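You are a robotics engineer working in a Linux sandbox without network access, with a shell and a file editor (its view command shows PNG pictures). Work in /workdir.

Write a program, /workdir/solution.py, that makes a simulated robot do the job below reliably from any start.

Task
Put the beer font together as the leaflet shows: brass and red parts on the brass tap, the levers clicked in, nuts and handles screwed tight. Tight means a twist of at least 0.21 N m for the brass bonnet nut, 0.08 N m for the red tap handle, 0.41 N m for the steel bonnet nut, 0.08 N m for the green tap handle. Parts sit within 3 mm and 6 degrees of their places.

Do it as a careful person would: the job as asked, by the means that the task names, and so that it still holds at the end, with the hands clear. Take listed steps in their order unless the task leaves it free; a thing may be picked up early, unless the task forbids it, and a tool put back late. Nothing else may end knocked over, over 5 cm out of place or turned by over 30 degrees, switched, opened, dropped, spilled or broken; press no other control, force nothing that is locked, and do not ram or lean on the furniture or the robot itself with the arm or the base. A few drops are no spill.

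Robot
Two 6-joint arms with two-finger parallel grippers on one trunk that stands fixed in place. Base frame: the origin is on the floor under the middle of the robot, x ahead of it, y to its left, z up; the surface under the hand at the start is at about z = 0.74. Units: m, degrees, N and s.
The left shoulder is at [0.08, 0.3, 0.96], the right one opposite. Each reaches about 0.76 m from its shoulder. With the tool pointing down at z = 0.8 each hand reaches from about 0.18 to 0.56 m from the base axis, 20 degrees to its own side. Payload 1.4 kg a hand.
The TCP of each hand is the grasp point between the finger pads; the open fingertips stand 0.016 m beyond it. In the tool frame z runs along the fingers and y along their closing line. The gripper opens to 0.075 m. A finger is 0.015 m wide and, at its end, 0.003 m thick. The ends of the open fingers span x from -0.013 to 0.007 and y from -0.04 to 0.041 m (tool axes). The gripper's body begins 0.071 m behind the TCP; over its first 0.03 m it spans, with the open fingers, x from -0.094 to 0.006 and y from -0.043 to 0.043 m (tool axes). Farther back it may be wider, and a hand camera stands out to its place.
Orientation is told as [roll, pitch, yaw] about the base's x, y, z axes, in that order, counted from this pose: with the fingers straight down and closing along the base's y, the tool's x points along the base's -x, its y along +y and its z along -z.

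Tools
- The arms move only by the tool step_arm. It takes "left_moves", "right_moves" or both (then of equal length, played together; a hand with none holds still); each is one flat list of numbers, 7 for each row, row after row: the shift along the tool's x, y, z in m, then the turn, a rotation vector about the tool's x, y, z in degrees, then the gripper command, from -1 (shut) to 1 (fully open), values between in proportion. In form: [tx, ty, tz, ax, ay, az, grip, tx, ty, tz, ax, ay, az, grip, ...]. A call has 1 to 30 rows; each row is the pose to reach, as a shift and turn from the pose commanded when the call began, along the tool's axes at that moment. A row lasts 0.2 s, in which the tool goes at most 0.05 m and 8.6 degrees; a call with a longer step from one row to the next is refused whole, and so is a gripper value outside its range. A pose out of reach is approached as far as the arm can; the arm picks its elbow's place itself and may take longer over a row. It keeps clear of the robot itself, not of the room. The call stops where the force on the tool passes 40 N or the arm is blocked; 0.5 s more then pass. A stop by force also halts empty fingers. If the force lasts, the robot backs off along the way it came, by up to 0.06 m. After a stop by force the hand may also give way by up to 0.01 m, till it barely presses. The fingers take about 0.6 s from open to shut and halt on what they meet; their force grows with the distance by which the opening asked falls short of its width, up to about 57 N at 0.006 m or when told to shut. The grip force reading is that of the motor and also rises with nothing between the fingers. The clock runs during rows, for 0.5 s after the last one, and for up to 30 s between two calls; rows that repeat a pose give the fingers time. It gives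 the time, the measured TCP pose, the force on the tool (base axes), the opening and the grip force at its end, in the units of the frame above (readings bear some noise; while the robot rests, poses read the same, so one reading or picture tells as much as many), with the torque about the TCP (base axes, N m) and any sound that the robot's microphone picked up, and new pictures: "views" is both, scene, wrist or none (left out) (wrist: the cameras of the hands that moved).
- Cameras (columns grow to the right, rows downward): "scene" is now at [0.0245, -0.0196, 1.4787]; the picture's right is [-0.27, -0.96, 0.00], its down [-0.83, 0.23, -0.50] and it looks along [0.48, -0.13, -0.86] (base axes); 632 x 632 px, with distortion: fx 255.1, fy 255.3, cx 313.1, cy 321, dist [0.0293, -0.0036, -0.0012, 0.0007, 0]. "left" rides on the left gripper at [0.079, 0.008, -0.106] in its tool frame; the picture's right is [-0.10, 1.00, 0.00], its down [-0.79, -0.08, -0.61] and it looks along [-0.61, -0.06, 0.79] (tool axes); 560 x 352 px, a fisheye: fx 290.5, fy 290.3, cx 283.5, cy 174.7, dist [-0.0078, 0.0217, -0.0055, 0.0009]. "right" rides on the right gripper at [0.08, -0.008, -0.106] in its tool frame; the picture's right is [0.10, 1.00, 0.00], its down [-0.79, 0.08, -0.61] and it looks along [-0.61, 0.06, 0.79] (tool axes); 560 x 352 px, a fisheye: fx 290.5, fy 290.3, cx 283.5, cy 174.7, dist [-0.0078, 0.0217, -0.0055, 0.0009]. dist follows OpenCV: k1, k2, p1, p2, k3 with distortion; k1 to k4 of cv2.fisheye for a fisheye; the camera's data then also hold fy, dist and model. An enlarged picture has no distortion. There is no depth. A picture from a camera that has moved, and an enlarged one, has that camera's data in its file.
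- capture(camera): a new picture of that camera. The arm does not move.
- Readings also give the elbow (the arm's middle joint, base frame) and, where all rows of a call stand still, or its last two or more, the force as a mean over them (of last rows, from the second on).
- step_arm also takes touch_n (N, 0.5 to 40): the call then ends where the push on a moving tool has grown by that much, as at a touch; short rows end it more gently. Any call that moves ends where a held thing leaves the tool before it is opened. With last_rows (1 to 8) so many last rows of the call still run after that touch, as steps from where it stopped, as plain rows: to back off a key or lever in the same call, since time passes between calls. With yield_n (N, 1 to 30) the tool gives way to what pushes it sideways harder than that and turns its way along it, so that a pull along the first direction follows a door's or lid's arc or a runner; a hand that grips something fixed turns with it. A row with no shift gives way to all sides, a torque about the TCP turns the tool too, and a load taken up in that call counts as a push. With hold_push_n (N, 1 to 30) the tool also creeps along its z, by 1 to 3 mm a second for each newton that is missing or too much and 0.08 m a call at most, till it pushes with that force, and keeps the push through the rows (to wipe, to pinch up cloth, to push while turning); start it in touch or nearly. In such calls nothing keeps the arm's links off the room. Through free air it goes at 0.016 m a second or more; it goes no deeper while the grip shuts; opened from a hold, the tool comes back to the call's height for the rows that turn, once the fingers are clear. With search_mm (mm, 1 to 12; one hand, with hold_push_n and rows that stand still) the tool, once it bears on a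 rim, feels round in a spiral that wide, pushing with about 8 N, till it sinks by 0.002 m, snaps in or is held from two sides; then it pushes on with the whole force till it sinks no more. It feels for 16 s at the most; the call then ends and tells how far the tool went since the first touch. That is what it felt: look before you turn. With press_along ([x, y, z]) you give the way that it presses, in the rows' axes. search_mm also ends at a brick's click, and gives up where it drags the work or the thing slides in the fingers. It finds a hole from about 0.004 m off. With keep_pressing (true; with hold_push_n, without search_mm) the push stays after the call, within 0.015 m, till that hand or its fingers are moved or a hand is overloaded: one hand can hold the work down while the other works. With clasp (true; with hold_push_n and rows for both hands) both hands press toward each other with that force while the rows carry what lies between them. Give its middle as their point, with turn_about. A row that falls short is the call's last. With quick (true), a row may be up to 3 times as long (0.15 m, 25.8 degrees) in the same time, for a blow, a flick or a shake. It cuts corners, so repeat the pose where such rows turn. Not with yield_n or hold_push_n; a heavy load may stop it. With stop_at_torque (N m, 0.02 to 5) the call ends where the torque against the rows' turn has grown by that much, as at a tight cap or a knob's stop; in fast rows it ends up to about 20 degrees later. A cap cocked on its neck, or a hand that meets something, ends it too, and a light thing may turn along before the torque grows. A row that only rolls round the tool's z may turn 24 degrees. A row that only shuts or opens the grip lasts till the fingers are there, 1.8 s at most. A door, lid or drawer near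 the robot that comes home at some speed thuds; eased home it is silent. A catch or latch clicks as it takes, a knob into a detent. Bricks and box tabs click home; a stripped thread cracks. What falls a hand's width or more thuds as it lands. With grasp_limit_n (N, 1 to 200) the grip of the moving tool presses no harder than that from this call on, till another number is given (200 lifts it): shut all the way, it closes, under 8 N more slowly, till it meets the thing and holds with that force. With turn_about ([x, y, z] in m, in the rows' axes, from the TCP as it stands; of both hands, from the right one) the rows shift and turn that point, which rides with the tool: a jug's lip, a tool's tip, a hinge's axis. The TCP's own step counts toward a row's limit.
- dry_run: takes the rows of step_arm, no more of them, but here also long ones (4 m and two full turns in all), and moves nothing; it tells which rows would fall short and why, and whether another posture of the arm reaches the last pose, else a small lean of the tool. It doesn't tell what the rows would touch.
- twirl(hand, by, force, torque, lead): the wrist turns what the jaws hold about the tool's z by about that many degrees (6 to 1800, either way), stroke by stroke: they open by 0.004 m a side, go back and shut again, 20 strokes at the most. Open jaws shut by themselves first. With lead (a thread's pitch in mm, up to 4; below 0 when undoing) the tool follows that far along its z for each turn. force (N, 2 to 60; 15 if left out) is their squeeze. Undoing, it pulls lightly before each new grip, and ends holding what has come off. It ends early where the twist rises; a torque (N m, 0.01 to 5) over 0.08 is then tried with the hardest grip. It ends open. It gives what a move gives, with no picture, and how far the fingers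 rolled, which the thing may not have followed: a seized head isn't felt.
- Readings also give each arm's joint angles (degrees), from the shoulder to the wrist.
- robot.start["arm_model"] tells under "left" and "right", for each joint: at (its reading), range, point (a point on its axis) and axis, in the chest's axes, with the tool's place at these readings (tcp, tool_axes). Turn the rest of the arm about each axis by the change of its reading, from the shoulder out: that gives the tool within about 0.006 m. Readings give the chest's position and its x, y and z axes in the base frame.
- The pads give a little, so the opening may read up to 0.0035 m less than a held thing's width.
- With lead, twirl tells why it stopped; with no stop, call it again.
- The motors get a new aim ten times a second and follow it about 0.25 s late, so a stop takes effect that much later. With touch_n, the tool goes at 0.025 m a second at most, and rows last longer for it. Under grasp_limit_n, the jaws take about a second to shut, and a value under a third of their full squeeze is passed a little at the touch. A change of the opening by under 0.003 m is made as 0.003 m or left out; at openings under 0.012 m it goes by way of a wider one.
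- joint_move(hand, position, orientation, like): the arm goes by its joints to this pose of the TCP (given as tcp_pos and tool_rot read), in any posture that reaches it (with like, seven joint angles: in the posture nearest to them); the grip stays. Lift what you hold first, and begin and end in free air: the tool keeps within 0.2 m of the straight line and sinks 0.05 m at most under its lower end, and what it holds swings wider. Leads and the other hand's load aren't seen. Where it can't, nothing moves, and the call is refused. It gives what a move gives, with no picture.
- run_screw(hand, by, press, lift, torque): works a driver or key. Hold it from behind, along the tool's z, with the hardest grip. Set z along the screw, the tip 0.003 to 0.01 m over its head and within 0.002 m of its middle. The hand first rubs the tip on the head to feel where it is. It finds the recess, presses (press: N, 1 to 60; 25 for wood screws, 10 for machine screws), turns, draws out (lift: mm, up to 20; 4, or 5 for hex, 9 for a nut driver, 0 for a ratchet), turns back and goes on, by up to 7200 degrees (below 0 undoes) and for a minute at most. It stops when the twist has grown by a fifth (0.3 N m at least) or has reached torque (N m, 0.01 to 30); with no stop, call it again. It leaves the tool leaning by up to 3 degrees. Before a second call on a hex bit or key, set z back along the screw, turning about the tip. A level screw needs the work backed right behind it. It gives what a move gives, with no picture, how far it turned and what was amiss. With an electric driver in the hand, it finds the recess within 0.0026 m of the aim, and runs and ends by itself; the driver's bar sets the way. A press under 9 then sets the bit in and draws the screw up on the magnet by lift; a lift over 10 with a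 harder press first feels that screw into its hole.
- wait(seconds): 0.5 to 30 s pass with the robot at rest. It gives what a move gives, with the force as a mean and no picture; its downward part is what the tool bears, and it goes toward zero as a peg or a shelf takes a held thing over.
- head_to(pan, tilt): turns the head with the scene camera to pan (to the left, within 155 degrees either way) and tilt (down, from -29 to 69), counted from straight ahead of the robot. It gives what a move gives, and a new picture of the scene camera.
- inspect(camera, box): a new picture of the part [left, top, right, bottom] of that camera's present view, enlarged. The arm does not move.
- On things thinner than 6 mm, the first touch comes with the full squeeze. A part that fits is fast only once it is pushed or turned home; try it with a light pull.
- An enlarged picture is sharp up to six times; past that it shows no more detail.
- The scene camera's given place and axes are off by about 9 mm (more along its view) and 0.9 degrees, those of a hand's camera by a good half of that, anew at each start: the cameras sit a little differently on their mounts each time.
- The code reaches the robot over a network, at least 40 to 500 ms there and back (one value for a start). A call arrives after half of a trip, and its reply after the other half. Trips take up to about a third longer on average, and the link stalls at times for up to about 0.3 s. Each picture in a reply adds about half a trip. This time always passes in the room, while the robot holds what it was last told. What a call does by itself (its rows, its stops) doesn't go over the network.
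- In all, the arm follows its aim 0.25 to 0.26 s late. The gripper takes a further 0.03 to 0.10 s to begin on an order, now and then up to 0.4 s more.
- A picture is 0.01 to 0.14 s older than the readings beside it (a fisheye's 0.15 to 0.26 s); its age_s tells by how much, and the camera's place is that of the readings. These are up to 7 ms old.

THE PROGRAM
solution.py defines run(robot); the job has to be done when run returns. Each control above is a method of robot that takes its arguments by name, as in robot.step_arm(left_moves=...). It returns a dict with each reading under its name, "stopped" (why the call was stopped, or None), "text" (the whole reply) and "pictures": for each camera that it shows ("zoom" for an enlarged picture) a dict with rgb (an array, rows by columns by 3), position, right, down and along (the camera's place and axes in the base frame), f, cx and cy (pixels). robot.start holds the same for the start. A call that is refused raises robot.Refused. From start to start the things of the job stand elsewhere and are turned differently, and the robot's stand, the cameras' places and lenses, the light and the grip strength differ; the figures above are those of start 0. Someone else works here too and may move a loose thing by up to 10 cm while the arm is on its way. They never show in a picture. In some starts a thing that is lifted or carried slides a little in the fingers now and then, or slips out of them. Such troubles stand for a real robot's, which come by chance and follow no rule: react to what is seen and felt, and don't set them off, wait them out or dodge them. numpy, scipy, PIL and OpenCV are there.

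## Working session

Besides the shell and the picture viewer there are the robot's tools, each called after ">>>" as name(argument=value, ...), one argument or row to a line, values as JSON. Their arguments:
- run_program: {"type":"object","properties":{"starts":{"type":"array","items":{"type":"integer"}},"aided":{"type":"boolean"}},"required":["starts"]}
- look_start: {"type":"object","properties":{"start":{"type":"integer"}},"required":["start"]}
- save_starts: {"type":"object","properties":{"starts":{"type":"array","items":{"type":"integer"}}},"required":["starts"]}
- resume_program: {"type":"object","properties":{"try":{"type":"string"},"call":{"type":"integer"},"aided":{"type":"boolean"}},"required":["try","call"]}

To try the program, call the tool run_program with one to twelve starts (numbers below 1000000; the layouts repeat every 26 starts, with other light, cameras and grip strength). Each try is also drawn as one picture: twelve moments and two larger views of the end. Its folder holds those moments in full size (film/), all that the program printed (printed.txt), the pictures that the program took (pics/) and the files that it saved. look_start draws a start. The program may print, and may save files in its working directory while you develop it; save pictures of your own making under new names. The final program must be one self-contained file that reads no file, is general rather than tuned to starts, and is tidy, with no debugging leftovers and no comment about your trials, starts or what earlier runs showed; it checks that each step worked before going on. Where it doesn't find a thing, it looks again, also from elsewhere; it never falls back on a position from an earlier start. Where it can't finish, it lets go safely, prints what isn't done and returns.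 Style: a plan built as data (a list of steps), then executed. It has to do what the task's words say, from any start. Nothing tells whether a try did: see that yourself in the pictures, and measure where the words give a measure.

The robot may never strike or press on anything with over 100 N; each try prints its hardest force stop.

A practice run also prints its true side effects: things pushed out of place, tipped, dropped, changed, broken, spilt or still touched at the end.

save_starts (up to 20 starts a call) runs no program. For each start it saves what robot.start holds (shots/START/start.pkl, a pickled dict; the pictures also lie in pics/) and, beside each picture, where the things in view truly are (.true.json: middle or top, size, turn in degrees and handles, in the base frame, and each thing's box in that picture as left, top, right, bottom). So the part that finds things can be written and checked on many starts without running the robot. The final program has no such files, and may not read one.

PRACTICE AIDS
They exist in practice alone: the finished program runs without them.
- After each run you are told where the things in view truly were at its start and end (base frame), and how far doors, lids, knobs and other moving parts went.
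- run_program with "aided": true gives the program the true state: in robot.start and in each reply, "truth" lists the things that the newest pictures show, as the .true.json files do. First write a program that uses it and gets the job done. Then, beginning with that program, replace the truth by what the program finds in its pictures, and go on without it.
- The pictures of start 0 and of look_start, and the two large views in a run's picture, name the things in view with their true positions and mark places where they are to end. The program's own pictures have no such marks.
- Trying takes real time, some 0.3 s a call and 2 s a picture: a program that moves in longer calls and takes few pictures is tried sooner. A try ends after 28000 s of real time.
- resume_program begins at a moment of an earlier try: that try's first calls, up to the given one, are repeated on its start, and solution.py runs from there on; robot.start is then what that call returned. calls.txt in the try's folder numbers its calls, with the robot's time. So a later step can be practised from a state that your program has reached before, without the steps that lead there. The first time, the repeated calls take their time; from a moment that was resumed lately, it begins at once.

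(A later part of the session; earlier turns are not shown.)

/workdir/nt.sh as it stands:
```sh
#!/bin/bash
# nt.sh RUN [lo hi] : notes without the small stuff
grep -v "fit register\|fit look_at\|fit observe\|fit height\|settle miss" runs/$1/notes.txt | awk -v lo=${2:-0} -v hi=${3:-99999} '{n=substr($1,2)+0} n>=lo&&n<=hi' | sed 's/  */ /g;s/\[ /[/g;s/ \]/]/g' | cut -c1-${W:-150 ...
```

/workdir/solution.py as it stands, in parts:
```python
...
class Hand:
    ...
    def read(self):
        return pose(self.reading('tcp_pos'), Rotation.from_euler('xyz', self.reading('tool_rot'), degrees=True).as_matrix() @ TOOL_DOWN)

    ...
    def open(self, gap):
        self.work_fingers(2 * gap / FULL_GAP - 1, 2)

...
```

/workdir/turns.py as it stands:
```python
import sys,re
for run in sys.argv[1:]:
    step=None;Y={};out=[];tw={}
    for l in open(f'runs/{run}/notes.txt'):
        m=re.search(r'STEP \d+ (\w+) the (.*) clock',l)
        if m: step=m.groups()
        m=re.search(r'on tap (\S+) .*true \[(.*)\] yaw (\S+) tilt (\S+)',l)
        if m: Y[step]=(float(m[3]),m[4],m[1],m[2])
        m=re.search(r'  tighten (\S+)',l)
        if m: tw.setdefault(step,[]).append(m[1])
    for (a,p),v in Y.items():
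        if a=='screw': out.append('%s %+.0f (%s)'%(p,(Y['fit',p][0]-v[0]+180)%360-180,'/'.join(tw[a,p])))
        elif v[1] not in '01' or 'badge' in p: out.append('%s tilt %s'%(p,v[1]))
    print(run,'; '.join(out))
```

>>> run_program(
  starts=[321,380,363,344,361,362],
  aided=true,
)

```text
start 321: the program ran to its end; ended at 1902 s after 928 calls; force stops 0; side effects: none; picture: runs/064_start321/film.png
truly, at the start (base frame, m): white bearing ring middle [0.389, 0.395, 0.767], turned 83.0 degrees; brass collar middle [0.462, 0.47, 0.745], turned 14.0 degrees; red beer badge middle [0.504, 0.308, 0.797], turned -86.0 degrees; white bearing ring middle [0.376, -0.176, 0.767], turned 87.0 degrees; steel collar middle [0.28, -0.244, 0.745], turned 58.0 degrees; green beer badge middle [0.495, -0.245, 0.797], turned -71.0 degrees; brass tap lever middle [0.351, 0.079, 0.746], turned 156.0 degrees; brass bonnet nut middle [0.445, 0.233, 0.749], turned -172.0 degrees; red tap handle middle [0.386, 0.206, 0.752], turned 75.0 degrees; steel tap lever middle [0.377, -0.328, 0.746], turned 177.0 degrees; steel bonnet nut middle [0.329, -0.062, 0.749], turned 172.0 degrees; green tap handle middle [0.309, 0.05, 0.752], turned -79.0 degrees; brass parts holder middle [0.389, 0.39, 0.757], turned -97.0 degrees; red badge holder middle [0.502, 0.338, 0.755], turned -86.0 degrees; green badge holder middle [0.485, -0.217, 0.755], turned -71.0 degrees; steel parts holder middle [0.376, -0.181, 0.757], turned -93.0 degrees
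truly, at the end (base frame, m): white bearing ring middle [0.478, 0.122, 0.978], turned 141.0 degrees; brass collar middle [0.478, 0.122, 0.991], turned 63.0 degrees; red beer badge middle [0.562, 0.122, 1.017], turned -90.0 degrees; steel collar middle [0.478, -0.002, 0.991], turned 145.0 degrees; green beer badge middle [0.562, -0.002, 1.017], turned -90.0 degrees; brass bonnet nut middle [0.478, 0.122, 0.977], turned -94.0 degrees; red tap handle middle [0.478, 0.122, 1.044], turned 165.0 degrees; steel bonnet nut middle [0.478, -0.002, 0.977], turned -149.0 degrees; green tap handle middle [0.478, -0.002, 1.044], turned -168.0 degrees; brush strip middle [0.294, -0.562, 0.826], turned -90.0 degrees; brush strip middle [0.294, -0.614, 0.826], turned -90.0 degrees; brush strip middle [0.294, -0.666, 0.826], turned -90.0 degrees; brush strip middle [0.294, -0.718, 0.826], turned -90.0 degrees; brush strip holder middle [0.3, -0.64, 0.757], turned -90.0 degrees; grey pot ring middle [0.125, -0.65, 0.757], turned 90.0 degrees; folded teal t-shirt middle [0.207, 0.751, 0.79], turned -90.0 degrees
[355] PRINT The brass nut stood a twist of 0.44 N m.
[531] PRINT The red handle stood a twist of 0.34 N m.
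[730] PRINT The steel nut stood a twist of 0.70 N m.
[744] PRINT fit the steel collar: the arm did not get there: stopped in row 5 (left hand): the held thing left
[763] PRINT fit the steel collar: it is not where it was seen
[926] PRINT The green handle stood a twist of 0.36 N m.
[928] PRINT The beer font is put together.

start 380: the program ran to its end; ended at 2261 s after 1029 calls; force stops 0; side effects: none; picture: runs/064_start380/film.png
truly, at the start (base frame, m): white bearing ring middle [0.39, 0.185, 0.767], turned 90.0 degrees; brass collar middle [0.577, 0.128, 0.745], turned 144.0 degrees; red beer badge middle [0.488, 0.196, 0.797], turned -107.0 degrees; white bearing ring middle [0.453, -0.342, 0.767], turned 90.0 degrees; steel collar middle [0.337, -0.402, 0.745], turned 8.0 degrees; green beer badge middle [0.547, -0.468, 0.797], turned -106.0 degrees; brass tap lever middle [0.329, 0.231, 0.746], turned -132.0 degrees; brass bonnet nut middle [0.383, -0.003, 0.749], turned -142.0 degrees; red tap handle middle [0.5, 0.317, 0.761], turned 121.0 degrees; steel tap lever middle [0.52, -0.517, 0.754], turned -116.0 degrees; steel bonnet nut middle [0.551, -0.259, 0.749], turned -122.0 degrees; green tap handle middle [0.376, -0.317, 0.752], turned -138.0 degrees; steel parts holder middle [0.453, -0.347, 0.757], turned -90.0 degrees; brass parts holder middle [0.39, 0.18, 0.757], turned -90.0 degrees; red badge holder middle [0.497, 0.225, 0.755], turned -107.0 degrees; green badge holder middle [0.555, -0.439, 0.755], turned -106.0 degrees
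truly, at the end (base frame, m): white bearing ring middle [0.528, -0.028, 0.978], turned 107.0 degrees; brass collar middle [0.528, -0.028, 0.991], turned 165.0 degrees; red beer badge middle [0.612, -0.028, 1.017], turned -90.0 degrees; white bearing ring middle [0.528, -0.152, 0.978], turned -169.0 degrees; steel collar middle [0.528, -0.152, 0.991], turned 95.0 degrees; green beer badge middle [0.612, -0.152, 1.017], turned -91.0 degrees; brass bonnet nut middle [0.528, -0.028, 0.977], turned -87.0 degrees; red tap handle middle [0.528, -0.028, 1.044], turned 103.0 degrees; steel tap lever middle [0.528, -0.152, 0.985], turned -174.0 degrees; steel bonnet nut middle [0.528, -0.152, 0.977], turned -128.0 degrees; green tap handle middle [0.528, -0.152, 1.044], turned 97.0 degrees; folded teal t-shirt middle [0.257, 0.601, 0.79], turned -90.0 degrees; folded teal t-shirt middle [0.256, 0.596, 0.77], turned -89.0 degrees; brush strip middle [0.344, -0.712, 0.826], turned -90.0 degrees; folded teal t-shirt middle [0.261, 0.602, 0.75], turned -91.0 degrees; brush strip middle [0.344, -0.764, 0.826], turned -90.0 degrees
[250] PRINT fit the brass nut: the arm did not get there: stopped in row 5 (right hand): the held thing left t
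[386] PRINT The brass nut stood a twist of 0.47 N m.
[403] PRINT fit the brass collar: it is not where it was seen
[572] PRINT The red handle stood a twist of 0.27 N m.
[600] PRINT fit the steel lever: the arm did not get there: stopped in row 7 (right hand): the held thing left
[852] PRINT The steel nut stood a twist of 0.72 N m.
[1026] PRINT The green handle stood a twist of 0.27 N m.
[1029] PRINT The beer font is put together.

start 363: the program ran to its end; ended at 1821 s after 884 calls; force stops 0; side effects: none; picture: runs/064_start363/film.png
truly, at the start (base frame, m): white bearing ring middle [0.411, 0.238, 0.767], turned 99.0 degrees; brass collar middle [0.597, 0.145, 0.748], turned 127.0 degrees; red beer badge middle [0.601, 0.22, 0.797], turned -118.0 degrees; white bearing ring middle [0.463, -0.305, 0.767], turned 99.0 degrees; steel collar middle [0.37, -0.047, 0.745], turned 10.0 degrees; green beer badge middle [0.547, -0.255, 0.797], turned -101.0 degrees; brass tap lever middle [0.365, 0.064, 0.746], turned -161.0 degrees; brass bonnet nut middle [0.453, 0.033, 0.749], turned 79.0 degrees; red tap handle middle [0.411, 0.116, 0.761], turned -87.0 degrees; steel tap lever middle [0.434, -0.166, 0.746], turned -59.0 degrees; steel bonnet nut middle [0.396, -0.026, 0.749], turned 73.0 degrees; green tap handle middle [0.382, -0.113, 0.752], turned 127.0 degrees; steel parts holder middle [0.464, -0.31, 0.757], turned -81.0 degrees; brass parts holder middle [0.412, 0.234, 0.757], turned -81.0 degrees; green badge holder middle [0.553, -0.225, 0.755], turned -101.0 degrees; red badge holder middle [0.616, 0.247, 0.755], turned -118.0 degrees
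truly, at the end (base frame, m): white bearing ring middle [0.578, 0.072, 0.978], turned 165.0 degrees; brass collar middle [0.578, 0.072, 0.991], turned 65.0 degrees; red beer badge middle [0.662, 0.072, 1.017], turned -90.0 degrees; steel collar middle [0.578, -0.052, 0.991], turned 69.0 degrees; green beer badge middle [0.662, -0.052, 1.017], turned -91.0 degrees; brass tap lever middle [0.578, 0.072, 0.985], turned 136.0 degrees; brass bonnet nut middle [0.578, 0.072, 0.977], turned 11.0 degrees; red tap handle middle [0.578, 0.072, 1.044], turned 170.0 degrees; steel tap lever middle [0.578, -0.052, 0.985], turned 178.0 degrees; steel bonnet nut middle [0.578, -0.052, 0.977], turned 45.0 degrees; green tap handle middle [0.578, -0.052, 1.044], turned 150.0 degrees; brush strip middle [0.394, -0.612, 0.826], turned -90.0 degrees; brush strip middle [0.394, -0.664, 0.826], turned -90.0 degrees; folded teal t-shirt middle [0.307, 0.701, 0.79], turned -90.0 degrees; folded teal t-shirt middle [0.306, 0.696, 0.77], turned -89.0 degrees; brush strip middle [0.394, -0.716, 0.826], turned -90.0 degrees
[348] PRINT The brass nut stood a twist of 0.49 N m.
[544] PRINT The red handle stood a twist of 0.32 N m.
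[729] PRINT The steel nut stood a twist of 0.77 N m.
[882] PRINT The green handle stood a twist of 0.28 N m.
[884] PRINT The beer font is put together.

start 344: the program ran to its end; ended at 1901 s after 1046 calls; force stops 0; side effects: none; picture: runs/064_start344/film.png
truly, at the start (base frame, m): white bearing ring middle [0.49, 0.285, 0.767], turned 90.0 degrees; brass collar middle [0.489, 0.381, 0.745], turned 172.0 degrees; red beer badge middle [0.667, 0.287, 0.797], turned -97.0 degrees; white bearing ring middle [0.486, -0.293, 0.767], turned 78.0 degrees; steel collar middle [0.437, -0.172, 0.745], turned -134.0 degrees; green beer badge middle [0.592, -0.339, 0.797], turned -80.0 degrees; brass tap lever middle [0.423, 0.396, 0.746], turned 142.0 degrees; brass bonnet nut middle [0.477, 0.064, 0.749], turned -93.0 degrees; red tap handle middle [0.426, 0.231, 0.752], turned 151.0 degrees; steel tap lever middle [0.488, -0.348, 0.762], turned -135.0 degrees; steel bonnet nut middle [0.556, -0.437, 0.749], turned -179.0 degrees; green tap handle middle [0.605, -0.185, 0.752], turned -134.0 degrees; steel parts holder middle [0.485, -0.298, 0.757], turned -102.0 degrees; brass parts holder middle [0.49, 0.28, 0.757], turned -90.0 degrees; green badge holder middle [0.587, -0.309, 0.755], turned -80.0 degrees; red badge holder middle [0.671, 0.316, 0.755], turned -97.0 degrees
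truly, at the end (base frame, m): white bearing ring middle [0.629, 0.072, 0.978], turned 158.0 degrees; brass collar middle [0.628, 0.072, 0.991], turned -138.0 degrees; red beer badge middle [0.712, 0.072, 1.017], turned -89.0 degrees; steel collar middle [0.628, -0.052, 0.991], turned -54.0 degrees; green beer badge middle [0.712, -0.052, 1.017], turned -90.0 degrees; brass tap lever middle [0.628, 0.072, 0.985], turned 124.0 degrees; brass bonnet nut middle [0.628, 0.072, 0.977], turned -103.0 degrees; red tap handle middle [0.628, 0.072, 1.044], turned -149.0 degrees; steel tap lever middle [0.628, -0.052, 0.985], turned 134.0 degrees; steel bonnet nut middle [0.628, -0.052, 0.977], turned -161.0 degrees; green tap handle middle [0.628, -0.052, 1.044], turned 153.0 degrees; folded teal t-shirt middle [0.357, 0.701, 0.79], turned -90.0 degrees; brush strip middle [0.444, -0.612, 0.826], turned -90.0 degrees; grey pot ring middle [0.275, -0.7, 0.757], turned 90.0 degrees; folded teal t-shirt middle [0.356, 0.696, 0.77], turned -89.0 degrees; brush strip middle [0.444, -0.664, 0.826], turned -90.0 degrees
[377] PRINT The brass nut stood a twist of 0.47 N m.
[558] PRINT The red handle stood a twist of 0.27 N m.
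[563] PRINT fit the steel lever: it is not where it was seen
[893] PRINT The steel nut stood a twist of 0.66 N m.
[1044] PRINT The green handle stood a twist of 0.35 N m.
[1046] PRINT The beer font is put together.

start 361: the program ran to its end; ended at 2020 s after 969 calls; force stops 0; side effects: none; picture: runs/064_start361/film.png
truly, at the start (base frame, m): white bearing ring middle [0.471, 0.221, 0.767], turned 98.0 degrees; brass collar middle [0.323, -0.151, 0.745], turned 150.0 degrees; red beer badge middle [0.617, 0.2, 0.797], turned -106.0 degrees; white bearing ring middle [0.398, -0.358, 0.767], turned 68.0 degrees; steel collar middle [0.4, -0.206, 0.745], turned -148.0 degrees; green beer badge middle [0.512, -0.399, 0.797], turned -86.0 degrees; brass tap lever middle [0.321, 0.126, 0.746], turned -179.0 degrees; brass bonnet nut middle [0.363, 0.271, 0.749], turned 133.0 degrees; red tap handle middle [0.351, 0.008, 0.752], turned -135.0 degrees; steel tap lever middle [0.53, -0.277, 0.746], turned -131.0 degrees; steel bonnet nut middle [0.36, -0.147, 0.749], turned -168.0 degrees; green tap handle middle [0.525, -0.232, 0.752], turned 29.0 degrees; steel parts holder middle [0.396, -0.363, 0.757], turned -112.0 degrees; brass parts holder middle [0.472, 0.216, 0.757], turned -82.0 degrees; green badge holder middle [0.51, -0.369, 0.755], turned -86.0 degrees; leaflet middle [0.661, -0.376, 0.888], turned -90.0 degrees
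truly, at the end (base frame, m): white bearing ring middle [0.528, 0.022, 0.978], turned 165.0 degrees; brass collar middle [0.528, 0.022, 0.991], turned 130.0 degrees; red beer badge middle [0.612, 0.022, 1.017], turned -91.0 degrees; steel collar middle [0.528, -0.102, 0.991], turned -79.0 degrees; green beer badge middle [0.612, -0.102, 1.017], turned -91.0 degrees; brass bonnet nut middle [0.528, 0.022, 0.977], turned 158.0 degrees; red tap handle middle [0.528, 0.022, 1.044], turned 140.0 degrees; steel bonnet nut middle [0.528, -0.102, 0.977], turned -141.0 degrees; green tap handle middle [0.528, -0.102, 1.044], turned 129.0 degrees; brush strip middle [0.344, -0.662, 0.826], turned -90.0 degrees; folded teal t-shirt middle [0.257, 0.651, 0.79], turned -90.0 degrees; folded teal t-shirt middle [0.256, 0.646, 0.77], turned -89.0 degrees; brush strip middle [0.344, -0.714, 0.826], turned -90.0 degrees; folded teal t-shirt middle [0.261, 0.652, 0.75], turned -91.0 degrees; brush strip middle [0.344, -0.766, 0.826], turned -90.0 degrees; grey pot ring middle [0.175, -0.75, 0.757], turned 90.0 degrees
[397] PRINT The brass nut stood a twist of 0.55 N m.
[555] PRINT The red handle stood a twist of 0.36 N m.
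[787] PRINT The steel nut stood a twist of 0.71 N m.
[966] PRINT The green handle stood a twist of 0.39 N m.
[969] PRINT The beer font is put together.

start 362: the program ran to its end; ended at 2030 s after 965 calls; force stops 0; side effects: none; picture: runs/064_start362/film.png
truly, at the start (base frame, m): white bearing ring middle [0.425, 0.184, 0.767], turned 78.0 degrees; brass collar middle [0.44, -0.071, 0.745], turned 89.0 degrees; red beer badge middle [0.52, 0.212, 0.797], turned -101.0 degrees; white bearing ring middle [0.481, -0.324, 0.767], turned 102.0 degrees; steel collar middle [0.395, -0.387, 0.745], turned 162.0 degrees; green beer badge middle [0.592, -0.425, 0.797], turned -74.0 degrees; brass tap lever middle [0.449, 0.323, 0.746], turned -170.0 degrees; brass bonnet nut middle [0.553, 0.128, 0.749], turned -107.0 degrees; red tap handle middle [0.531, 0.079, 0.752], turned 124.0 degrees; steel tap lever middle [0.593, -0.513, 0.746], turned 128.0 degrees; steel bonnet nut middle [0.419, -0.129, 0.749], turned -168.0 degrees; green tap handle middle [0.387, -0.26, 0.752], turned -173.0 degrees; steel parts holder middle [0.483, -0.329, 0.757], turned -78.0 degrees; brass parts holder middle [0.424, 0.179, 0.757], turned -102.0 degrees; red badge holder middle [0.525, 0.242, 0.755], turned -101.0 degrees; green badge holder middle [0.584, -0.396, 0.755], turned -74.0 degrees
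truly, at the end (base frame, m): white bearing ring middle [0.578, -0.028, 0.978], turned 106.0 degrees; brass collar middle [0.578, -0.028, 0.991], turned 150.0 degrees; red beer badge middle [0.662, -0.028, 1.017], turned -90.0 degrees; white bearing ring middle [0.578, -0.152, 0.978], turned -179.0 degrees; steel collar middle [0.578, -0.152, 0.991], turned -118.0 degrees; green beer badge middle [0.662, -0.152, 1.017], turned -90.0 degrees; brass tap lever middle [0.578, -0.028, 0.985], turned 132.0 degrees; brass bonnet nut middle [0.578, -0.028, 0.977], turned -116.0 degrees; red tap handle middle [0.578, -0.028, 1.044], turned 28.0 degrees; steel tap lever middle [0.578, -0.152, 0.985], turned 164.0 degrees; steel bonnet nut middle [0.578, -0.152, 0.977], turned -141.0 degrees; green tap handle middle [0.578, -0.152, 1.044], turned 127.0 degrees; folded teal t-shirt middle [0.307, 0.601, 0.79], turned -90.0 degrees; folded teal t-shirt middle [0.306, 0.596, 0.77], turned -89.0 degrees; folded teal t-shirt middle [0.311, 0.602, 0.75], turned -91.0 degrees; brush strip middle [0.394, -0.712, 0.826], turned -90.0 degrees
[398] PRINT The brass nut stood a twist of 0.43 N m.
[559] PRINT The red handle stood a twist of 0.28 N m.
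[812] PRINT The steel nut stood a twist of 0.67 N m.
[963] PRINT The green handle stood a twist of 0.38 N m.
[965] PRINT The beer font is put together.
```

```bash
cd /workdir; cp -r src src_bak11; python3 wrap.py final_v3.py; python3 turns.py $(cd runs; ls -d 064_*) | sed 's/red badge tilt 0; green badge tilt 0;//'; grep -c snap runs/064*/notes.txt | tr '\n' ' '; grep -h "EXC" runs/064*/notes.txt | head; echo; W=170 ./nt.sh 064_start321 730 790 | grep -v "survey\|seen \[" ; W=170 ./nt.sh 064_start344 558 720 | grep -v "survey\|turn head"
```

```text
2439 lines; 0 too long
064_start321  brass nut +19 (0.44); red handle +0 (0.34); steel nut +17 (0.70); green handle +0 (0.36)
064_start344  brass nut +20 (0.47); red handle -1 (0.27); steel nut +23 (0.49/0.53/0.48/0.55/0.66); green handle -1 (0.35)
064_start361  brass nut +33 (0.55); red handle +0 (0.36); steel nut +23 (0.65/0.63/0.71); green handle +0 (0.39)
064_start362  brass nut +19 (0.43); red handle +0 (0.28); steel nut +23 (0.60/0.53/0.67); green handle +0 (0.38)
064_start363  brass nut +20 (0.49); red handle +0 (0.32); steel nut +17 (0.77); green handle +0 (0.28)
064_start380  brass nut +21 (0.47); red handle +0 (0.27); steel nut +22 (0.63/0.72); green handle +0 (0.27)
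runs/064_start321/notes.txt:2 runs/064_start344/notes.txt:2 runs/064_start361/notes.txt:2 runs/064_start362/notes.txt:2 runs/064_start363/notes.txt:2 runs/064_start380/notes.txt:2 
[730] on tap -8.4 (-8.0) score 0.49 true [0.478, -0.002, 0.977] yaw -149.0 tilt 0
[730] PRINT The steel nut stood a twist of 0.70 N m.
[730] STEP 14 fit the steel collar clock 1446.2 cpu 171
[730] way steel collar left tap m 1.13 w 20 at [278.9 -244.9 745.] take head -110 lean 40 side 0 leave head -40 lean 40 side 0
[736] spot 0.59 (first 0.59 of 1) d [-0.6 -3.8 5.] r [0. 0. 0.] tilt 0 true [0.28, -0.244, 0.745] yaw 58.0 tilt 0
[739] spot 0.61 (first 0.61 of 1) d [0.3 1. 0.6] r [0. 0. 0.] tilt 0 true [0.28, -0.244, 0.745] yaw 58.0 tilt 0
[742] squeeze 25 gap 19.3 F [-1.1 2. -0.5] head -110 lean 40 side 0
[743] !! step_arm stopped in row 5 (left hand): the held thing left the tool; the commanded pose is now the measured one
[744] PRINT fit the steel collar: the arm did not get there: stopped in row 5 (left hand): the held thing left the tool; the commanded pose is now the measured one
[758] loose steel collar head [279.2 -243. 745.] t0 0.78 [246.3 476.1 750.5] t90 0.40 [244.8 -230.4 750.5] t90 0.31 [643.2 -76.8 750.5] t90 0.29
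[758] STEP 14 fit the steel collar clock 1490.3 cpu 198
[763] spot 0.06 (first 0.02 of 37) d [-3.2 8.4 6.1] r [125.4 -3. -128.8] tilt 88 true [0.318, -0.158, 0.745] yaw 45.0 tilt 0
[763] PRINT fit the steel collar: it is not where it was seen
[774] loose steel collar head [317.2 -159.4 745.] t0 0.79 [246.3 476.1 750.5] t90 0.40 [244.8 -230.4 750.5] t90 0.30 [642.9 -76.8 750.5] t90 0.29
[774] STEP 14 fit the steel collar clock 1534.9 cpu 228
[779] spot 0.71 (first 0.71 of 36) d [-0. 2.1 0.7] r [0. 0. 0.] tilt 0 true [0.318, -0.158, 0.745] yaw 45.0 tilt 0
[779] way steel collar right tap m 1.08 w 20 at [317.5 -157.9 745.] take head -60 lean 40 side 0 leave head 40 lean 40 side 0
[784] spot 0.73 (first 0.73 of 36) d [-1.2 -0.6 0.4] r [0. 0. 0.] tilt 0 true [0.318, -0.158, 0.745] yaw 45.0 tilt 0
[787] squeeze 25 gap 19.3 F [0. -0.6 0.6] head -60 lean 40 side -0
[558] on tap 20.8 (20.5) score 0.69 true [0.628, 0.072, 1.044] yaw -149.0 tilt 0
[558] PRINT The red handle stood a twist of 0.27 N m.
[558] STEP 10 fit the steel lever clock 996.6 cpu 147
[558] way steel lever right REGRASP m 0.63 w 8 at [425.6 -515.7 745.5] take head -77 lean 32 side -0 leave head -36 lean 32 side -0
[563] spot 0.18 (first 0.11 of 5) d [-8.2 15. -1.9] r [1. 0.2 -8.7] tilt 93 true [0.488, -0.348, 0.762] yaw -135.0 tilt 94
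[563] PRINT fit the steel lever: it is not where it was seen
[576] loose steel lever head [425.5 -515.3 745.5] t95 0.43 [495.1 -344.7 759.6] t90 0.43 [755.4 -117.8 745.8] t95 0.37 [758.3 -117.7 745.7] t95 0.36
[576] STEP 10 fit the steel lever clock 1028.8 cpu 172
[576] way steel lever right REGRASP m 0.27 w 14 at [495.1 -344.7 759.6] take head 43 lean 24 side 20 leave head 48 lean 18 side -0
[581] spot 0.52 (first 0.52 of 5) d [-1.2 2.9 1.1] r [0. -0. 5.3] tilt 90 true [0.488, -0.348, 0.762] yaw -135.0 tilt 94
[584] spot 0.50 (first 0.50 of 5) d [-0.4 -0.2 0.5] r [0.2 -0.2 0.2] tilt 91 true [0.488, -0.348, 0.762] yaw -135.0 tilt 94
[588] squeeze 24 gap 13.6 F [-1.3 -0.5 -0.1] head 49 lean 25 side 20
[596] way steel lever left REGRASP m 0.44 w 8 at [440.2 -127.6 746.4] take head 47 lean 22 side -20 leave head -71 lean 14 side 10
[603] spot 0.40 (first 0.40 of 5) d [-1.7 -1.8 -0.2] r [0.6 -0.5 -0.5] tilt 95 true [0.437, -0.134, 0.746] yaw 152.0 tilt 94
[606] squeeze 24 gap 7.5 F [0.2 -1.1 1.9] head 45 lean 23 side -21
[615] way steel lever left tap m 0.69 w 8 at [570.6 314.8 746.4] take head 108 lean 32 side 0 leave head -30 lean 62 side 0
[621] spot 0.50 (first 0.50 of 5) d [1.9 1.2 -0.7] r [-1.1 -0.4 1.1] tilt 95 true [0.574, 0.308, 0.746] yaw -178.0 tilt 94
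[624] squeeze 24 gap 7.8 F [-1.6 0.2 0.] head 109 lean 34 side 0
[630] spotter head 60 lean 90 side -0
[633] seen [0.4 0.6 13.3] tilt [-1. -0.2] err [0.9 -1. 1.1] F [0.4 -0.1 -1.3] gap 7.8 true [0.627, -0.051, 1.017] yaw 135.0 tilt 2
[637] seen [-0.1 0.6 3.4] tilt [0. 0.4] err [0.9 -1.3 0.6] F [2.7 -1.8 0.3] gap 7.8 true [0.627, -0.051, 1.007] yaw 135.0 tilt 1
[641] seen [0.5 0.2 -4.2] tilt [-0.2 0.5] err [0.9 0.1 0.9] F [1.1 0.4 -1.5] gap 7.8 true [0.628, -0.051, 0.999] yaw 135.0 tilt 1
[642] squeeze 45 gap 7.8 F [1.3 -0.1 -0.6] head -30 lean 61 side -1
[645] !! step_arm heard: snap
[650] on tap -17.8 (-18.0) score 0.43 true [0.628, -0.052, 0.985] yaw 134.0 tilt 0
[650] STEP 11 fit the steel tap's ring clock 1198.7 cpu 184
[650] way steel tap's ring right tap m 0.61 w 21 at [490.5 -288.9 767.5] take head -50 lean 60 side 0 leave head 20 lean 60 side 0
[655] spot 0.58 (first 0.58 of 1) d [0. -0.7 -0.2] r [0. 0. 0.] tilt 0 true [0.486, -0.293, 0.767] yaw 78.0 tilt 0
[658] squeeze 25 gap 20.6 F [0.2 0.8 -0.2] head -50 lean 60 side 0
[664] spotter head -60 lean 90 side -0
[667] seen [3.4 2.3 53.8] tilt [0.1 -0.1] err [0.6 0.8 0.7] F [1. 0.6 0.3] gap 20.6 true [0.631, -0.049, 1.032] yaw 149.0 tilt 1
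[671] seen [-1. 1. 40.3] tilt [0. -0.6] err [0.1 0.8 0.7] F [1.3 1.1 -0.5] gap 20.6 true [0.627, -0.051, 1.019] yaw 149.0 tilt 1
[675] seen [-0. -0.7 40.3] tilt [0.4 0.2] err [-0.1 0.9 1.] F [2.5 0.7 0.2] gap 20.6 true [0.628, -0.053, 1.019] yaw 149.0 tilt 2
[679] seen [0.1 -0.6 31.7] tilt [0.1 0.5] err [-0.1 1. 1.2] F [2. 1.6 1.] gap 20.6 true [0.628, -0.052, 1.01] yaw 149.0 tilt 2
[683] seen [-0.1 -0.6 12.2] tilt [0. 0.9] err [0.2 0.7 1.5] F [0.9 1.4 -0.3] gap 20.6 true [0.628, -0.052, 0.991] yaw 149.0 tilt 2
[688] seen [0.9 -0.2 -8.5] tilt [2.5 1.8] err [-2.2 0. 0.9] F [1. 0. -0.1] gap 20.6 true [0.628, -0.052, 0.985] yaw 150.0 tilt 2
[693] on tap 0.0 (0.0) score 0.60 true [0.628, -0.052, 0.978] yaw 150.0 tilt 0
[693] STEP 12 fit the steel nut clock 1263.5 cpu 193
[693] way steel nut right tap m 0.47 w 31 at [561.4 -430.9 749.] take head -20 lean 53 side 0 leave head 20 lean 53 side 0
[698] spot 0.74 (first 0.74 of 1) d [0.2 -1.8 -2.5] r [0. 0. 0.] tilt 0 true [0.556, -0.437, 0.749] yaw -179.0 tilt 0
[701] squeeze 30 gap 31.0 F [-0.9 -0.2 0.] head -20 lean 53 side 0
[704] spotter head -60 lean 90 side -0
[707] seen [1.5 2.7 49.1] tilt [0.5 0.1] err [0.2 0.6 -0.] F [1.6 0.3 -0.2] gap 31.0 true [0.629, -0.049, 1.034] yaw -139.0 tilt 1
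[711] seen [-1.8 -1.9 23.6] tilt [0.4 0.3] err [0.1 0.8 0.3] F [1.6 0.7 -0.6] gap 31.0 true [0.626, -0.054, 1.009] yaw -139.0 tilt 1
[715] seen [0.3 0.9 24.8] tilt [0.3 -0.2] err [-0.1 0.8 0.1] F [1.9 0.6 -1.1] gap 31.0 true [0.628, -0.051, 1.01] yaw -138.0 tilt 1
[719] seen [-0.4 -0.5 25.2] tilt [-0.1 0.1] err [-0. 0.8 0.3] F [1. 1.7 0.3] gap 31.0 true [0.627, -0.052, 1.01] yaw -138.0 tilt 1
```

```bash
cd /workdir && python3 wrap.py solution.py && python3 lint.py; wc -l solution.py; diff solution.py final_v3.py && echo same; python3 -c "import ast;ast.parse(open('solution.py').read())"; grep -n "open(\|\.pkl\|truth\|imwrite\|savez" solution.py | head
```

```text
2439 lines; 0 too long
unused def run
unused local edges eye
unused local edges eye
undefined set()
2365 lines; over 120/130/140: [74, 46, 28] 171
2438 solution.py
same
680:    def open(self, gap):
1930:                hand.open(FULL_GAP)
2002:        hand.open(grip.opening)
2052:        hand.open(hold.way.grip.width + 4 * MM)
2054:        hand.open(hold.way.grip.opening)
2183:        hand.open(hold.way.grip.width + 16 * MM)
2243:        hand.open(way.grip.width + 16 * MM)
2283:        hand.open(THREADS[part.kind, part.tap].width + 22 * MM)
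2334:        hand.open(thread.width + 12 * MM)
2349:        hand.open(thread.width + 14 * MM)
```

>>> run_program(
  starts=[132,133,134,135,136,137],
)

```text
start 132: the program ran to its end; ended at 1707 s after 878 calls; force stops 0; side effects: none; picture: runs/065_start132/film.png
truly, at the start (base frame, m): white bearing ring middle [0.396, 0.168, 0.767], turned 100.0 degrees; brass collar middle [0.348, -0.034, 0.745], turned 83.0 degrees; red beer badge middle [0.528, 0.065, 0.797], turned -64.0 degrees; white bearing ring middle [0.364, -0.397, 0.767], turned 80.0 degrees; steel collar middle [0.425, -0.572, 0.745], turned -14.0 degrees; green beer badge middle [0.502, -0.485, 0.797], turned -91.0 degrees; brass tap lever middle [0.361, -0.084, 0.746], turned 170.0 degrees; brass bonnet nut middle [0.559, 0.269, 0.749], turned 152.0 degrees; red tap handle middle [0.595, 0.209, 0.752], turned -174.0 degrees; steel tap lever middle [0.392, -0.025, 0.746], turned -158.0 degrees; steel bonnet nut middle [0.569, -0.314, 0.749], turned -27.0 degrees; green tap handle middle [0.322, -0.201, 0.751], turned 145.0 degrees; steel parts holder middle [0.363, -0.402, 0.757], turned -100.0 degrees; brass parts holder middle [0.396, 0.163, 0.757], turned -80.0 degrees; green badge holder middle [0.502, -0.455, 0.755], turned -91.0 degrees; red badge holder middle [0.515, 0.092, 0.755], turned -64.0 degrees
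truly, at the end (base frame, m): white bearing ring middle [0.528, -0.078, 0.978], turned 128.0 degrees; brass collar middle [0.528, -0.078, 0.991], turned 153.0 degrees; red beer badge middle [0.612, -0.078, 1.017], turned -90.0 degrees; white bearing ring middle [0.528, -0.202, 0.978], turned -162.0 degrees; steel collar middle [0.528, -0.202, 0.991], turned 126.0 degrees; green beer badge middle [0.612, -0.202, 1.017], turned -90.0 degrees; brass bonnet nut middle [0.528, -0.078, 0.977], turned 122.0 degrees; red tap handle middle [0.528, -0.078, 1.044], turned 102.0 degrees; steel tap lever middle [0.528, -0.202, 0.985], turned -145.0 degrees; steel bonnet nut middle [0.528, -0.202, 0.977], turned -52.0 degrees; green tap handle middle [0.528, -0.202, 1.044], turned -163.0 degrees; folded teal t-shirt middle [0.257, 0.551, 0.79], turned -90.0 degrees; folded teal t-shirt middle [0.256, 0.546, 0.77], turned -89.0 degrees; folded teal t-shirt middle [0.261, 0.552, 0.75], turned -91.0 degrees; brush strip middle [0.344, -0.762, 0.826], turned -90.0 degrees; steel parts holder middle [0.363, -0.402, 0.757], turned -100.0 degrees
The brass nut stood a twist of 0.47 N m.
The red handle stood a twist of 0.31 N m.
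screw the steel nut: the arm did not get there: out of reach
The steel nut stood a twist of 0.81 N m.
The green handle stood a twist of 0.28 N m.
The beer font is put together.

start 133: the program ran to its end; ended at 2133 s after 921 calls; force stops 0; side effects: none; picture: runs/065_start133/film.png
truly, at the start (base frame, m): white bearing ring middle [0.366, 0.318, 0.767], turned 86.0 degrees; brass collar middle [0.527, 0.213, 0.745], turned -56.0 degrees; red beer badge middle [0.509, 0.31, 0.797], turned -75.0 degrees; white bearing ring middle [0.405, -0.282, 0.767], turned 97.0 degrees; steel collar middle [0.565, -0.226, 0.745], turned 109.0 degrees; green beer badge middle [0.526, -0.39, 0.797], turned -68.0 degrees; brass tap lever middle [0.574, 0.292, 0.746], turned -158.0 degrees; brass bonnet nut middle [0.407, 0.18, 0.749], turned 121.0 degrees; red tap handle middle [0.473, 0.176, 0.752], turned -68.0 degrees; steel tap lever middle [0.33, -0.193, 0.746], turned -61.0 degrees; steel bonnet nut middle [0.364, 0.115, 0.749], turned -164.0 degrees; green tap handle middle [0.438, -0.194, 0.752], turned 56.0 degrees; steel parts holder middle [0.406, -0.287, 0.757], turned -83.0 degrees; brass parts holder middle [0.365, 0.313, 0.757], turned -94.0 degrees; red badge holder middle [0.501, 0.339, 0.755], turned -75.0 degrees; green badge holder middle [0.515, -0.362, 0.755], turned -68.0 degrees
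truly, at the end (base frame, m): white bearing ring middle [0.528, 0.072, 0.978], turned 153.0 degrees; brass collar middle [0.528, 0.072, 0.991], turned 33.0 degrees; red beer badge middle [0.612, 0.072, 1.017], turned -90.0 degrees; white bearing ring middle [0.528, -0.052, 0.978], turned -156.0 degrees; steel collar middle [0.528, -0.052, 0.991], turned 167.0 degrees; green beer badge middle [0.612, -0.052, 1.017], turned -90.0 degrees; brass tap lever middle [0.528, 0.072, 0.985], turned -157.0 degrees; brass bonnet nut middle [0.528, 0.072, 0.977], turned 140.0 degrees; red tap handle middle [0.528, 0.072, 1.044], turned -94.0 degrees; steel tap lever middle [0.528, -0.052, 0.985], turned -167.0 degrees; steel bonnet nut middle [0.528, -0.052, 0.977], turned -135.0 degrees; green tap handle middle [0.528, -0.052, 1.044], turned -156.0 degrees; brush strip middle [0.344, -0.612, 0.826], turned -90.0 degrees; brush strip middle [0.344, -0.664, 0.826], turned -90.0 degrees; folded teal t-shirt middle [0.257, 0.701, 0.79], turned -90.0 degrees; brush strip middle [0.344, -0.716, 0.826], turned -90.0 degrees
The brass nut stood a twist of 0.47 N m.
The red handle stood a twist of 0.51 N m.
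The steel nut stood a twist of 0.81 N m.
The green handle stood a twist of 0.41 N m.
The beer font is put together.

start 134: the program ran to its end; ended at 1913 s after 910 calls; force stops 0; side effects: none; picture: runs/065_start134/film.png
truly, at the start (base frame, m): white bearing ring middle [0.332, 0.292, 0.767], turned 94.0 degrees; brass collar middle [0.319, 0.408, 0.745], turned -15.0 degrees; red beer badge middle [0.432, 0.254, 0.797], turned -108.0 degrees; white bearing ring middle [0.364, -0.231, 0.767], turned 94.0 degrees; steel collar middle [0.533, -0.268, 0.745], turned -128.0 degrees; green beer badge middle [0.446, -0.258, 0.797], turned -87.0 degrees; brass tap lever middle [0.369, 0.119, 0.749], turned 158.0 degrees; brass bonnet nut middle [0.525, 0.306, 0.749], turned 77.0 degrees; red tap handle middle [0.302, 0.145, 0.752], turned 86.0 degrees; steel tap lever middle [0.326, -0.223, 0.755], turned 149.0 degrees; steel bonnet nut middle [0.302, -0.088, 0.749], turned -1.0 degrees; green tap handle middle [0.286, 0.006, 0.752], turned 143.0 degrees; red badge holder middle [0.442, 0.283, 0.755], turned -108.0 degrees; brass parts holder middle [0.333, 0.287, 0.757], turned -86.0 degrees; steel parts holder middle [0.365, -0.236, 0.757], turned -86.0 degrees; green badge holder middle [0.445, -0.228, 0.755], turned -87.0 degrees
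truly, at the end (base frame, m): white bearing ring middle [0.478, 0.072, 0.978], turned 153.0 degrees; brass collar middle [0.478, 0.072, 0.991], turned 14.0 degrees; red beer badge middle [0.562, 0.072, 1.017], turned -90.0 degrees; white bearing ring middle [0.478, -0.052, 0.978], turned 171.0 degrees; steel collar middle [0.478, -0.052, 0.991], turned -97.0 degrees; green beer badge middle [0.562, -0.052, 1.017], turned -90.0 degrees; brass bonnet nut middle [0.478, 0.072, 0.977], turned 126.0 degrees; red tap handle middle [0.478, 0.072, 1.044], turned 144.0 degrees; steel tap lever middle [0.478, -0.052, 0.985], turned 132.0 degrees; steel bonnet nut middle [0.478, -0.052, 0.977], turned -101.0 degrees; green tap handle middle [0.478, -0.052, 1.044], turned -110.0 degrees; brush strip middle [0.294, -0.612, 0.826], turned -90.0 degrees; brush strip middle [0.294, -0.664, 0.826], turned -90.0 degrees; folded teal t-shirt middle [0.207, 0.701, 0.79], turned -90.0 degrees; folded teal t-shirt middle [0.206, 0.696, 0.77], turned -89.0 degrees; brush strip holder middle [0.3, -0.69, 0.757], turned -90.0 degrees
The brass nut stood a twist of 0.70 N m.
The red handle stood a twist of 0.27 N m.
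The steel nut stood a twist of 0.72 N m.
The green handle stood a twist of 0.41 N m.
The beer font is put together.

start 135: the program ran to its end; ended at 1943 s after 976 calls; force stops 0; side effects: none; picture: runs/065_start135/film.png
truly, at the start (base frame, m): white bearing ring middle [0.41, 0.139, 0.767], turned 87.0 degrees; brass collar middle [0.522, 0.079, 0.745], turned -65.0 degrees; red beer badge middle [0.633, 0.131, 0.797], turned -55.0 degrees; white bearing ring middle [0.399, -0.421, 0.767], turned 91.0 degrees; steel collar middle [0.485, -0.497, 0.745], turned -80.0 degrees; green beer badge middle [0.574, -0.533, 0.797], turned -111.0 degrees; brass tap lever middle [0.363, -0.046, 0.745], turned 113.0 degrees; brass bonnet nut middle [0.446, -0.153, 0.749], turned -88.0 degrees; red tap handle middle [0.631, -0.001, 0.756], turned 21.0 degrees; steel tap lever middle [0.378, -0.32, 0.746], turned 178.0 degrees; steel bonnet nut middle [0.39, -0.114, 0.749], turned -136.0 degrees; green tap handle middle [0.458, -0.087, 0.765], turned 120.0 degrees; steel parts holder middle [0.4, -0.426, 0.757], turned -89.0 degrees; brass parts holder middle [0.41, 0.134, 0.757], turned -93.0 degrees; folded teal t-shirt middle [0.307, 0.551, 0.79], turned -90.0 degrees; folded teal t-shirt middle [0.306, 0.546, 0.77], turned -89.0 degrees
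truly, at the end (base frame, m): white bearing ring middle [0.578, -0.078, 0.978], turned 117.0 degrees; brass collar middle [0.578, -0.078, 0.991], turned -76.0 degrees; red beer badge middle [0.662, -0.078, 1.017], turned -91.0 degrees; white bearing ring middle [0.578, -0.202, 0.978], turned -157.0 degrees; steel collar middle [0.578, -0.202, 0.991], turned 40.0 degrees; green beer badge middle [0.662, -0.202, 1.017], turned -91.0 degrees; brass bonnet nut middle [0.578, -0.078, 0.977], turned -139.0 degrees; red tap handle middle [0.578, -0.078, 1.044], turned 75.0 degrees; steel tap lever middle [0.578, -0.202, 0.985], turned 146.0 degrees; steel bonnet nut middle [0.578, -0.202, 0.977], turned -171.0 degrees; green tap handle middle [0.578, -0.202, 1.044], turned -155.0 degrees; folded teal t-shirt middle [0.307, 0.551, 0.79], turned -90.0 degrees; folded teal t-shirt middle [0.306, 0.546, 0.77], turned -89.0 degrees; folded teal t-shirt middle [0.311, 0.552, 0.75], turned -91.0 degrees; brush strip middle [0.394, -0.762, 0.826], turned -90.0 degrees; steel parts holder middle [0.399, -0.426, 0.757], turned -89.0 degrees
The brass nut stood a twist of 0.47 N m.
The red handle stood a twist of 0.28 N m.
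The steel nut stood a twist of 0.76 N m.
The green handle stood a twist of 0.43 N m.
The beer font is put together.

start 136: the program ran to its end; ended at 1937 s after 951 calls; force stops 0; side effects: none; picture: runs/065_start136/film.png
truly, at the start (base frame, m): white bearing ring middle [0.49, 0.285, 0.767], turned 90.0 degrees; brass collar middle [0.489, 0.381, 0.745], turned 172.0 degrees; red beer badge middle [0.667, 0.287, 0.797], turned -97.0 degrees; white bearing ring middle [0.486, -0.293, 0.767], turned 78.0 degrees; steel collar middle [0.437, -0.172, 0.745], turned -134.0 degrees; green beer badge middle [0.592, -0.339, 0.797], turned -80.0 degrees; brass tap lever middle [0.423, 0.396, 0.746], turned 142.0 degrees; brass bonnet nut middle [0.477, 0.064, 0.749], turned -93.0 degrees; red tap handle middle [0.426, 0.231, 0.752], turned 151.0 degrees; steel tap lever middle [0.488, -0.348, 0.762], turned -135.0 degrees; steel bonnet nut middle [0.556, -0.437, 0.749], turned -179.0 degrees; green tap handle middle [0.605, -0.185, 0.752], turned -134.0 degrees; steel parts holder middle [0.485, -0.298, 0.757], turned -102.0 degrees; brass parts holder middle [0.49, 0.28, 0.757], turned -90.0 degrees; green badge holder middle [0.587, -0.309, 0.755], turned -80.0 degrees; red badge holder middle [0.671, 0.316, 0.755], turned -97.0 degrees
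truly, at the end (base frame, m): white bearing ring middle [0.629, 0.072, 0.978], turned 158.0 degrees; brass collar middle [0.628, 0.072, 0.991], turned -137.0 degrees; red beer badge middle [0.712, 0.072, 1.017], turned -89.0 degrees; white bearing ring middle [0.628, -0.052, 0.978], turned 137.0 degrees; steel collar middle [0.628, -0.052, 0.991], turned -63.0 degrees; green beer badge middle [0.712, -0.052, 1.017], turned -90.0 degrees; brass bonnet nut middle [0.628, 0.072, 0.977], turned -98.0 degrees; red tap handle middle [0.628, 0.072, 1.044], turned -88.0 degrees; steel tap lever middle [0.628, -0.052, 0.985], turned -176.0 degrees; steel bonnet nut middle [0.628, -0.052, 0.977], turned 173.0 degrees; green tap handle middle [0.628, -0.052, 1.044], turned 164.0 degrees; brush strip middle [0.444, -0.612, 0.826], turned -90.0 degrees; folded teal t-shirt middle [0.357, 0.701, 0.79], turned -90.0 degrees; grey pot ring middle [0.275, -0.7, 0.757], turned 90.0 degrees; folded teal t-shirt middle [0.356, 0.696, 0.77], turned -89.0 degrees; brush strip middle [0.444, -0.664, 0.826], turned -90.0 degrees
The brass nut stood a twist of 0.49 N m.
The red handle stood a twist of 0.43 N m.
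fit the steel lever: it is not where it was seen
The steel nut stood a twist of 0.86 N m.
The green handle stood a twist of 0.27 N m.
The beer font is put together.

start 137: the program ran to its end; ended at 2298 s after 1048 calls; force stops 0; side effects: none; picture: runs/065_start137/film.png
truly, at the start (base frame, m): white bearing ring middle [0.422, 0.198, 0.767], turned 93.0 degrees; brass collar middle [0.635, 0.204, 0.745], turned 107.0 degrees; red beer badge middle [0.53, 0.178, 0.797], turned -95.0 degrees; white bearing ring middle [0.431, -0.314, 0.767], turned 106.0 degrees; steel collar middle [0.589, -0.285, 0.745], turned 131.0 degrees; green beer badge middle [0.614, -0.48, 0.797], turned -87.0 degrees; brass tap lever middle [0.433, 0.077, 0.746], turned 123.0 degrees; brass bonnet nut middle [0.399, -0.105, 0.749], turned 16.0 degrees; red tap handle middle [0.56, 0.386, 0.752], turned 87.0 degrees; steel tap lever middle [0.492, -0.455, 0.746], turned 19.0 degrees; steel bonnet nut middle [0.512, 0.09, 0.749], turned 108.0 degrees; green tap handle middle [0.452, -0.135, 0.764], turned -36.0 degrees; steel parts holder middle [0.433, -0.319, 0.757], turned -74.0 degrees; brass parts holder middle [0.422, 0.193, 0.757], turned -87.0 degrees; red badge holder middle [0.533, 0.208, 0.755], turned -95.0 degrees; green badge holder middle [0.613, -0.45, 0.755], turned -87.0 degrees
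truly, at the end (base frame, m): white bearing ring middle [0.578, -0.028, 0.978], turned 111.0 degrees; brass collar middle [0.578, -0.028, 0.991], turned 136.0 degrees; red beer badge middle [0.662, -0.028, 1.017], turned -90.0 degrees; steel collar middle [0.578, -0.152, 0.991], turned 92.0 degrees; green beer badge middle [0.662, -0.152, 1.017], turned -90.0 degrees; brass tap lever middle [0.578, -0.028, 0.985], turned -177.0 degrees; brass bonnet nut middle [0.578, -0.028, 0.977], turned 57.0 degrees; red tap handle middle [0.578, -0.028, 1.044], turned -72.0 degrees; steel tap lever middle [0.578, -0.152, 0.985], turned 174.0 degrees; steel bonnet nut middle [0.578, -0.152, 0.977], turned 67.0 degrees; green tap handle middle [0.578, -0.152, 1.044], turned -36.0 degrees; folded teal t-shirt middle [0.307, 0.601, 0.79], turned -90.0 degrees; folded teal t-shirt middle [0.306, 0.596, 0.77], turned -89.0 degrees; folded teal t-shirt middle [0.311, 0.602, 0.75], turned -91.0 degrees; brush strip middle [0.394, -0.712, 0.826], turned -90.0 degrees; brush strip middle [0.394, -0.764, 0.826], turned -90.0 degrees
The brass nut stood a twist of 0.42 N m.
The red handle stood a twist of 0.31 N m.
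fit the steel nut: the arm did not get there: stopped in row 6 (right hand): the held thing left the tool; the commanded pose is now the measured one
fit the steel nut: it is not where it was seen
The steel nut stood a twist of 0.70 N m.
The green handle stood a twist of 0.31 N m.
The beer font is put together.
```

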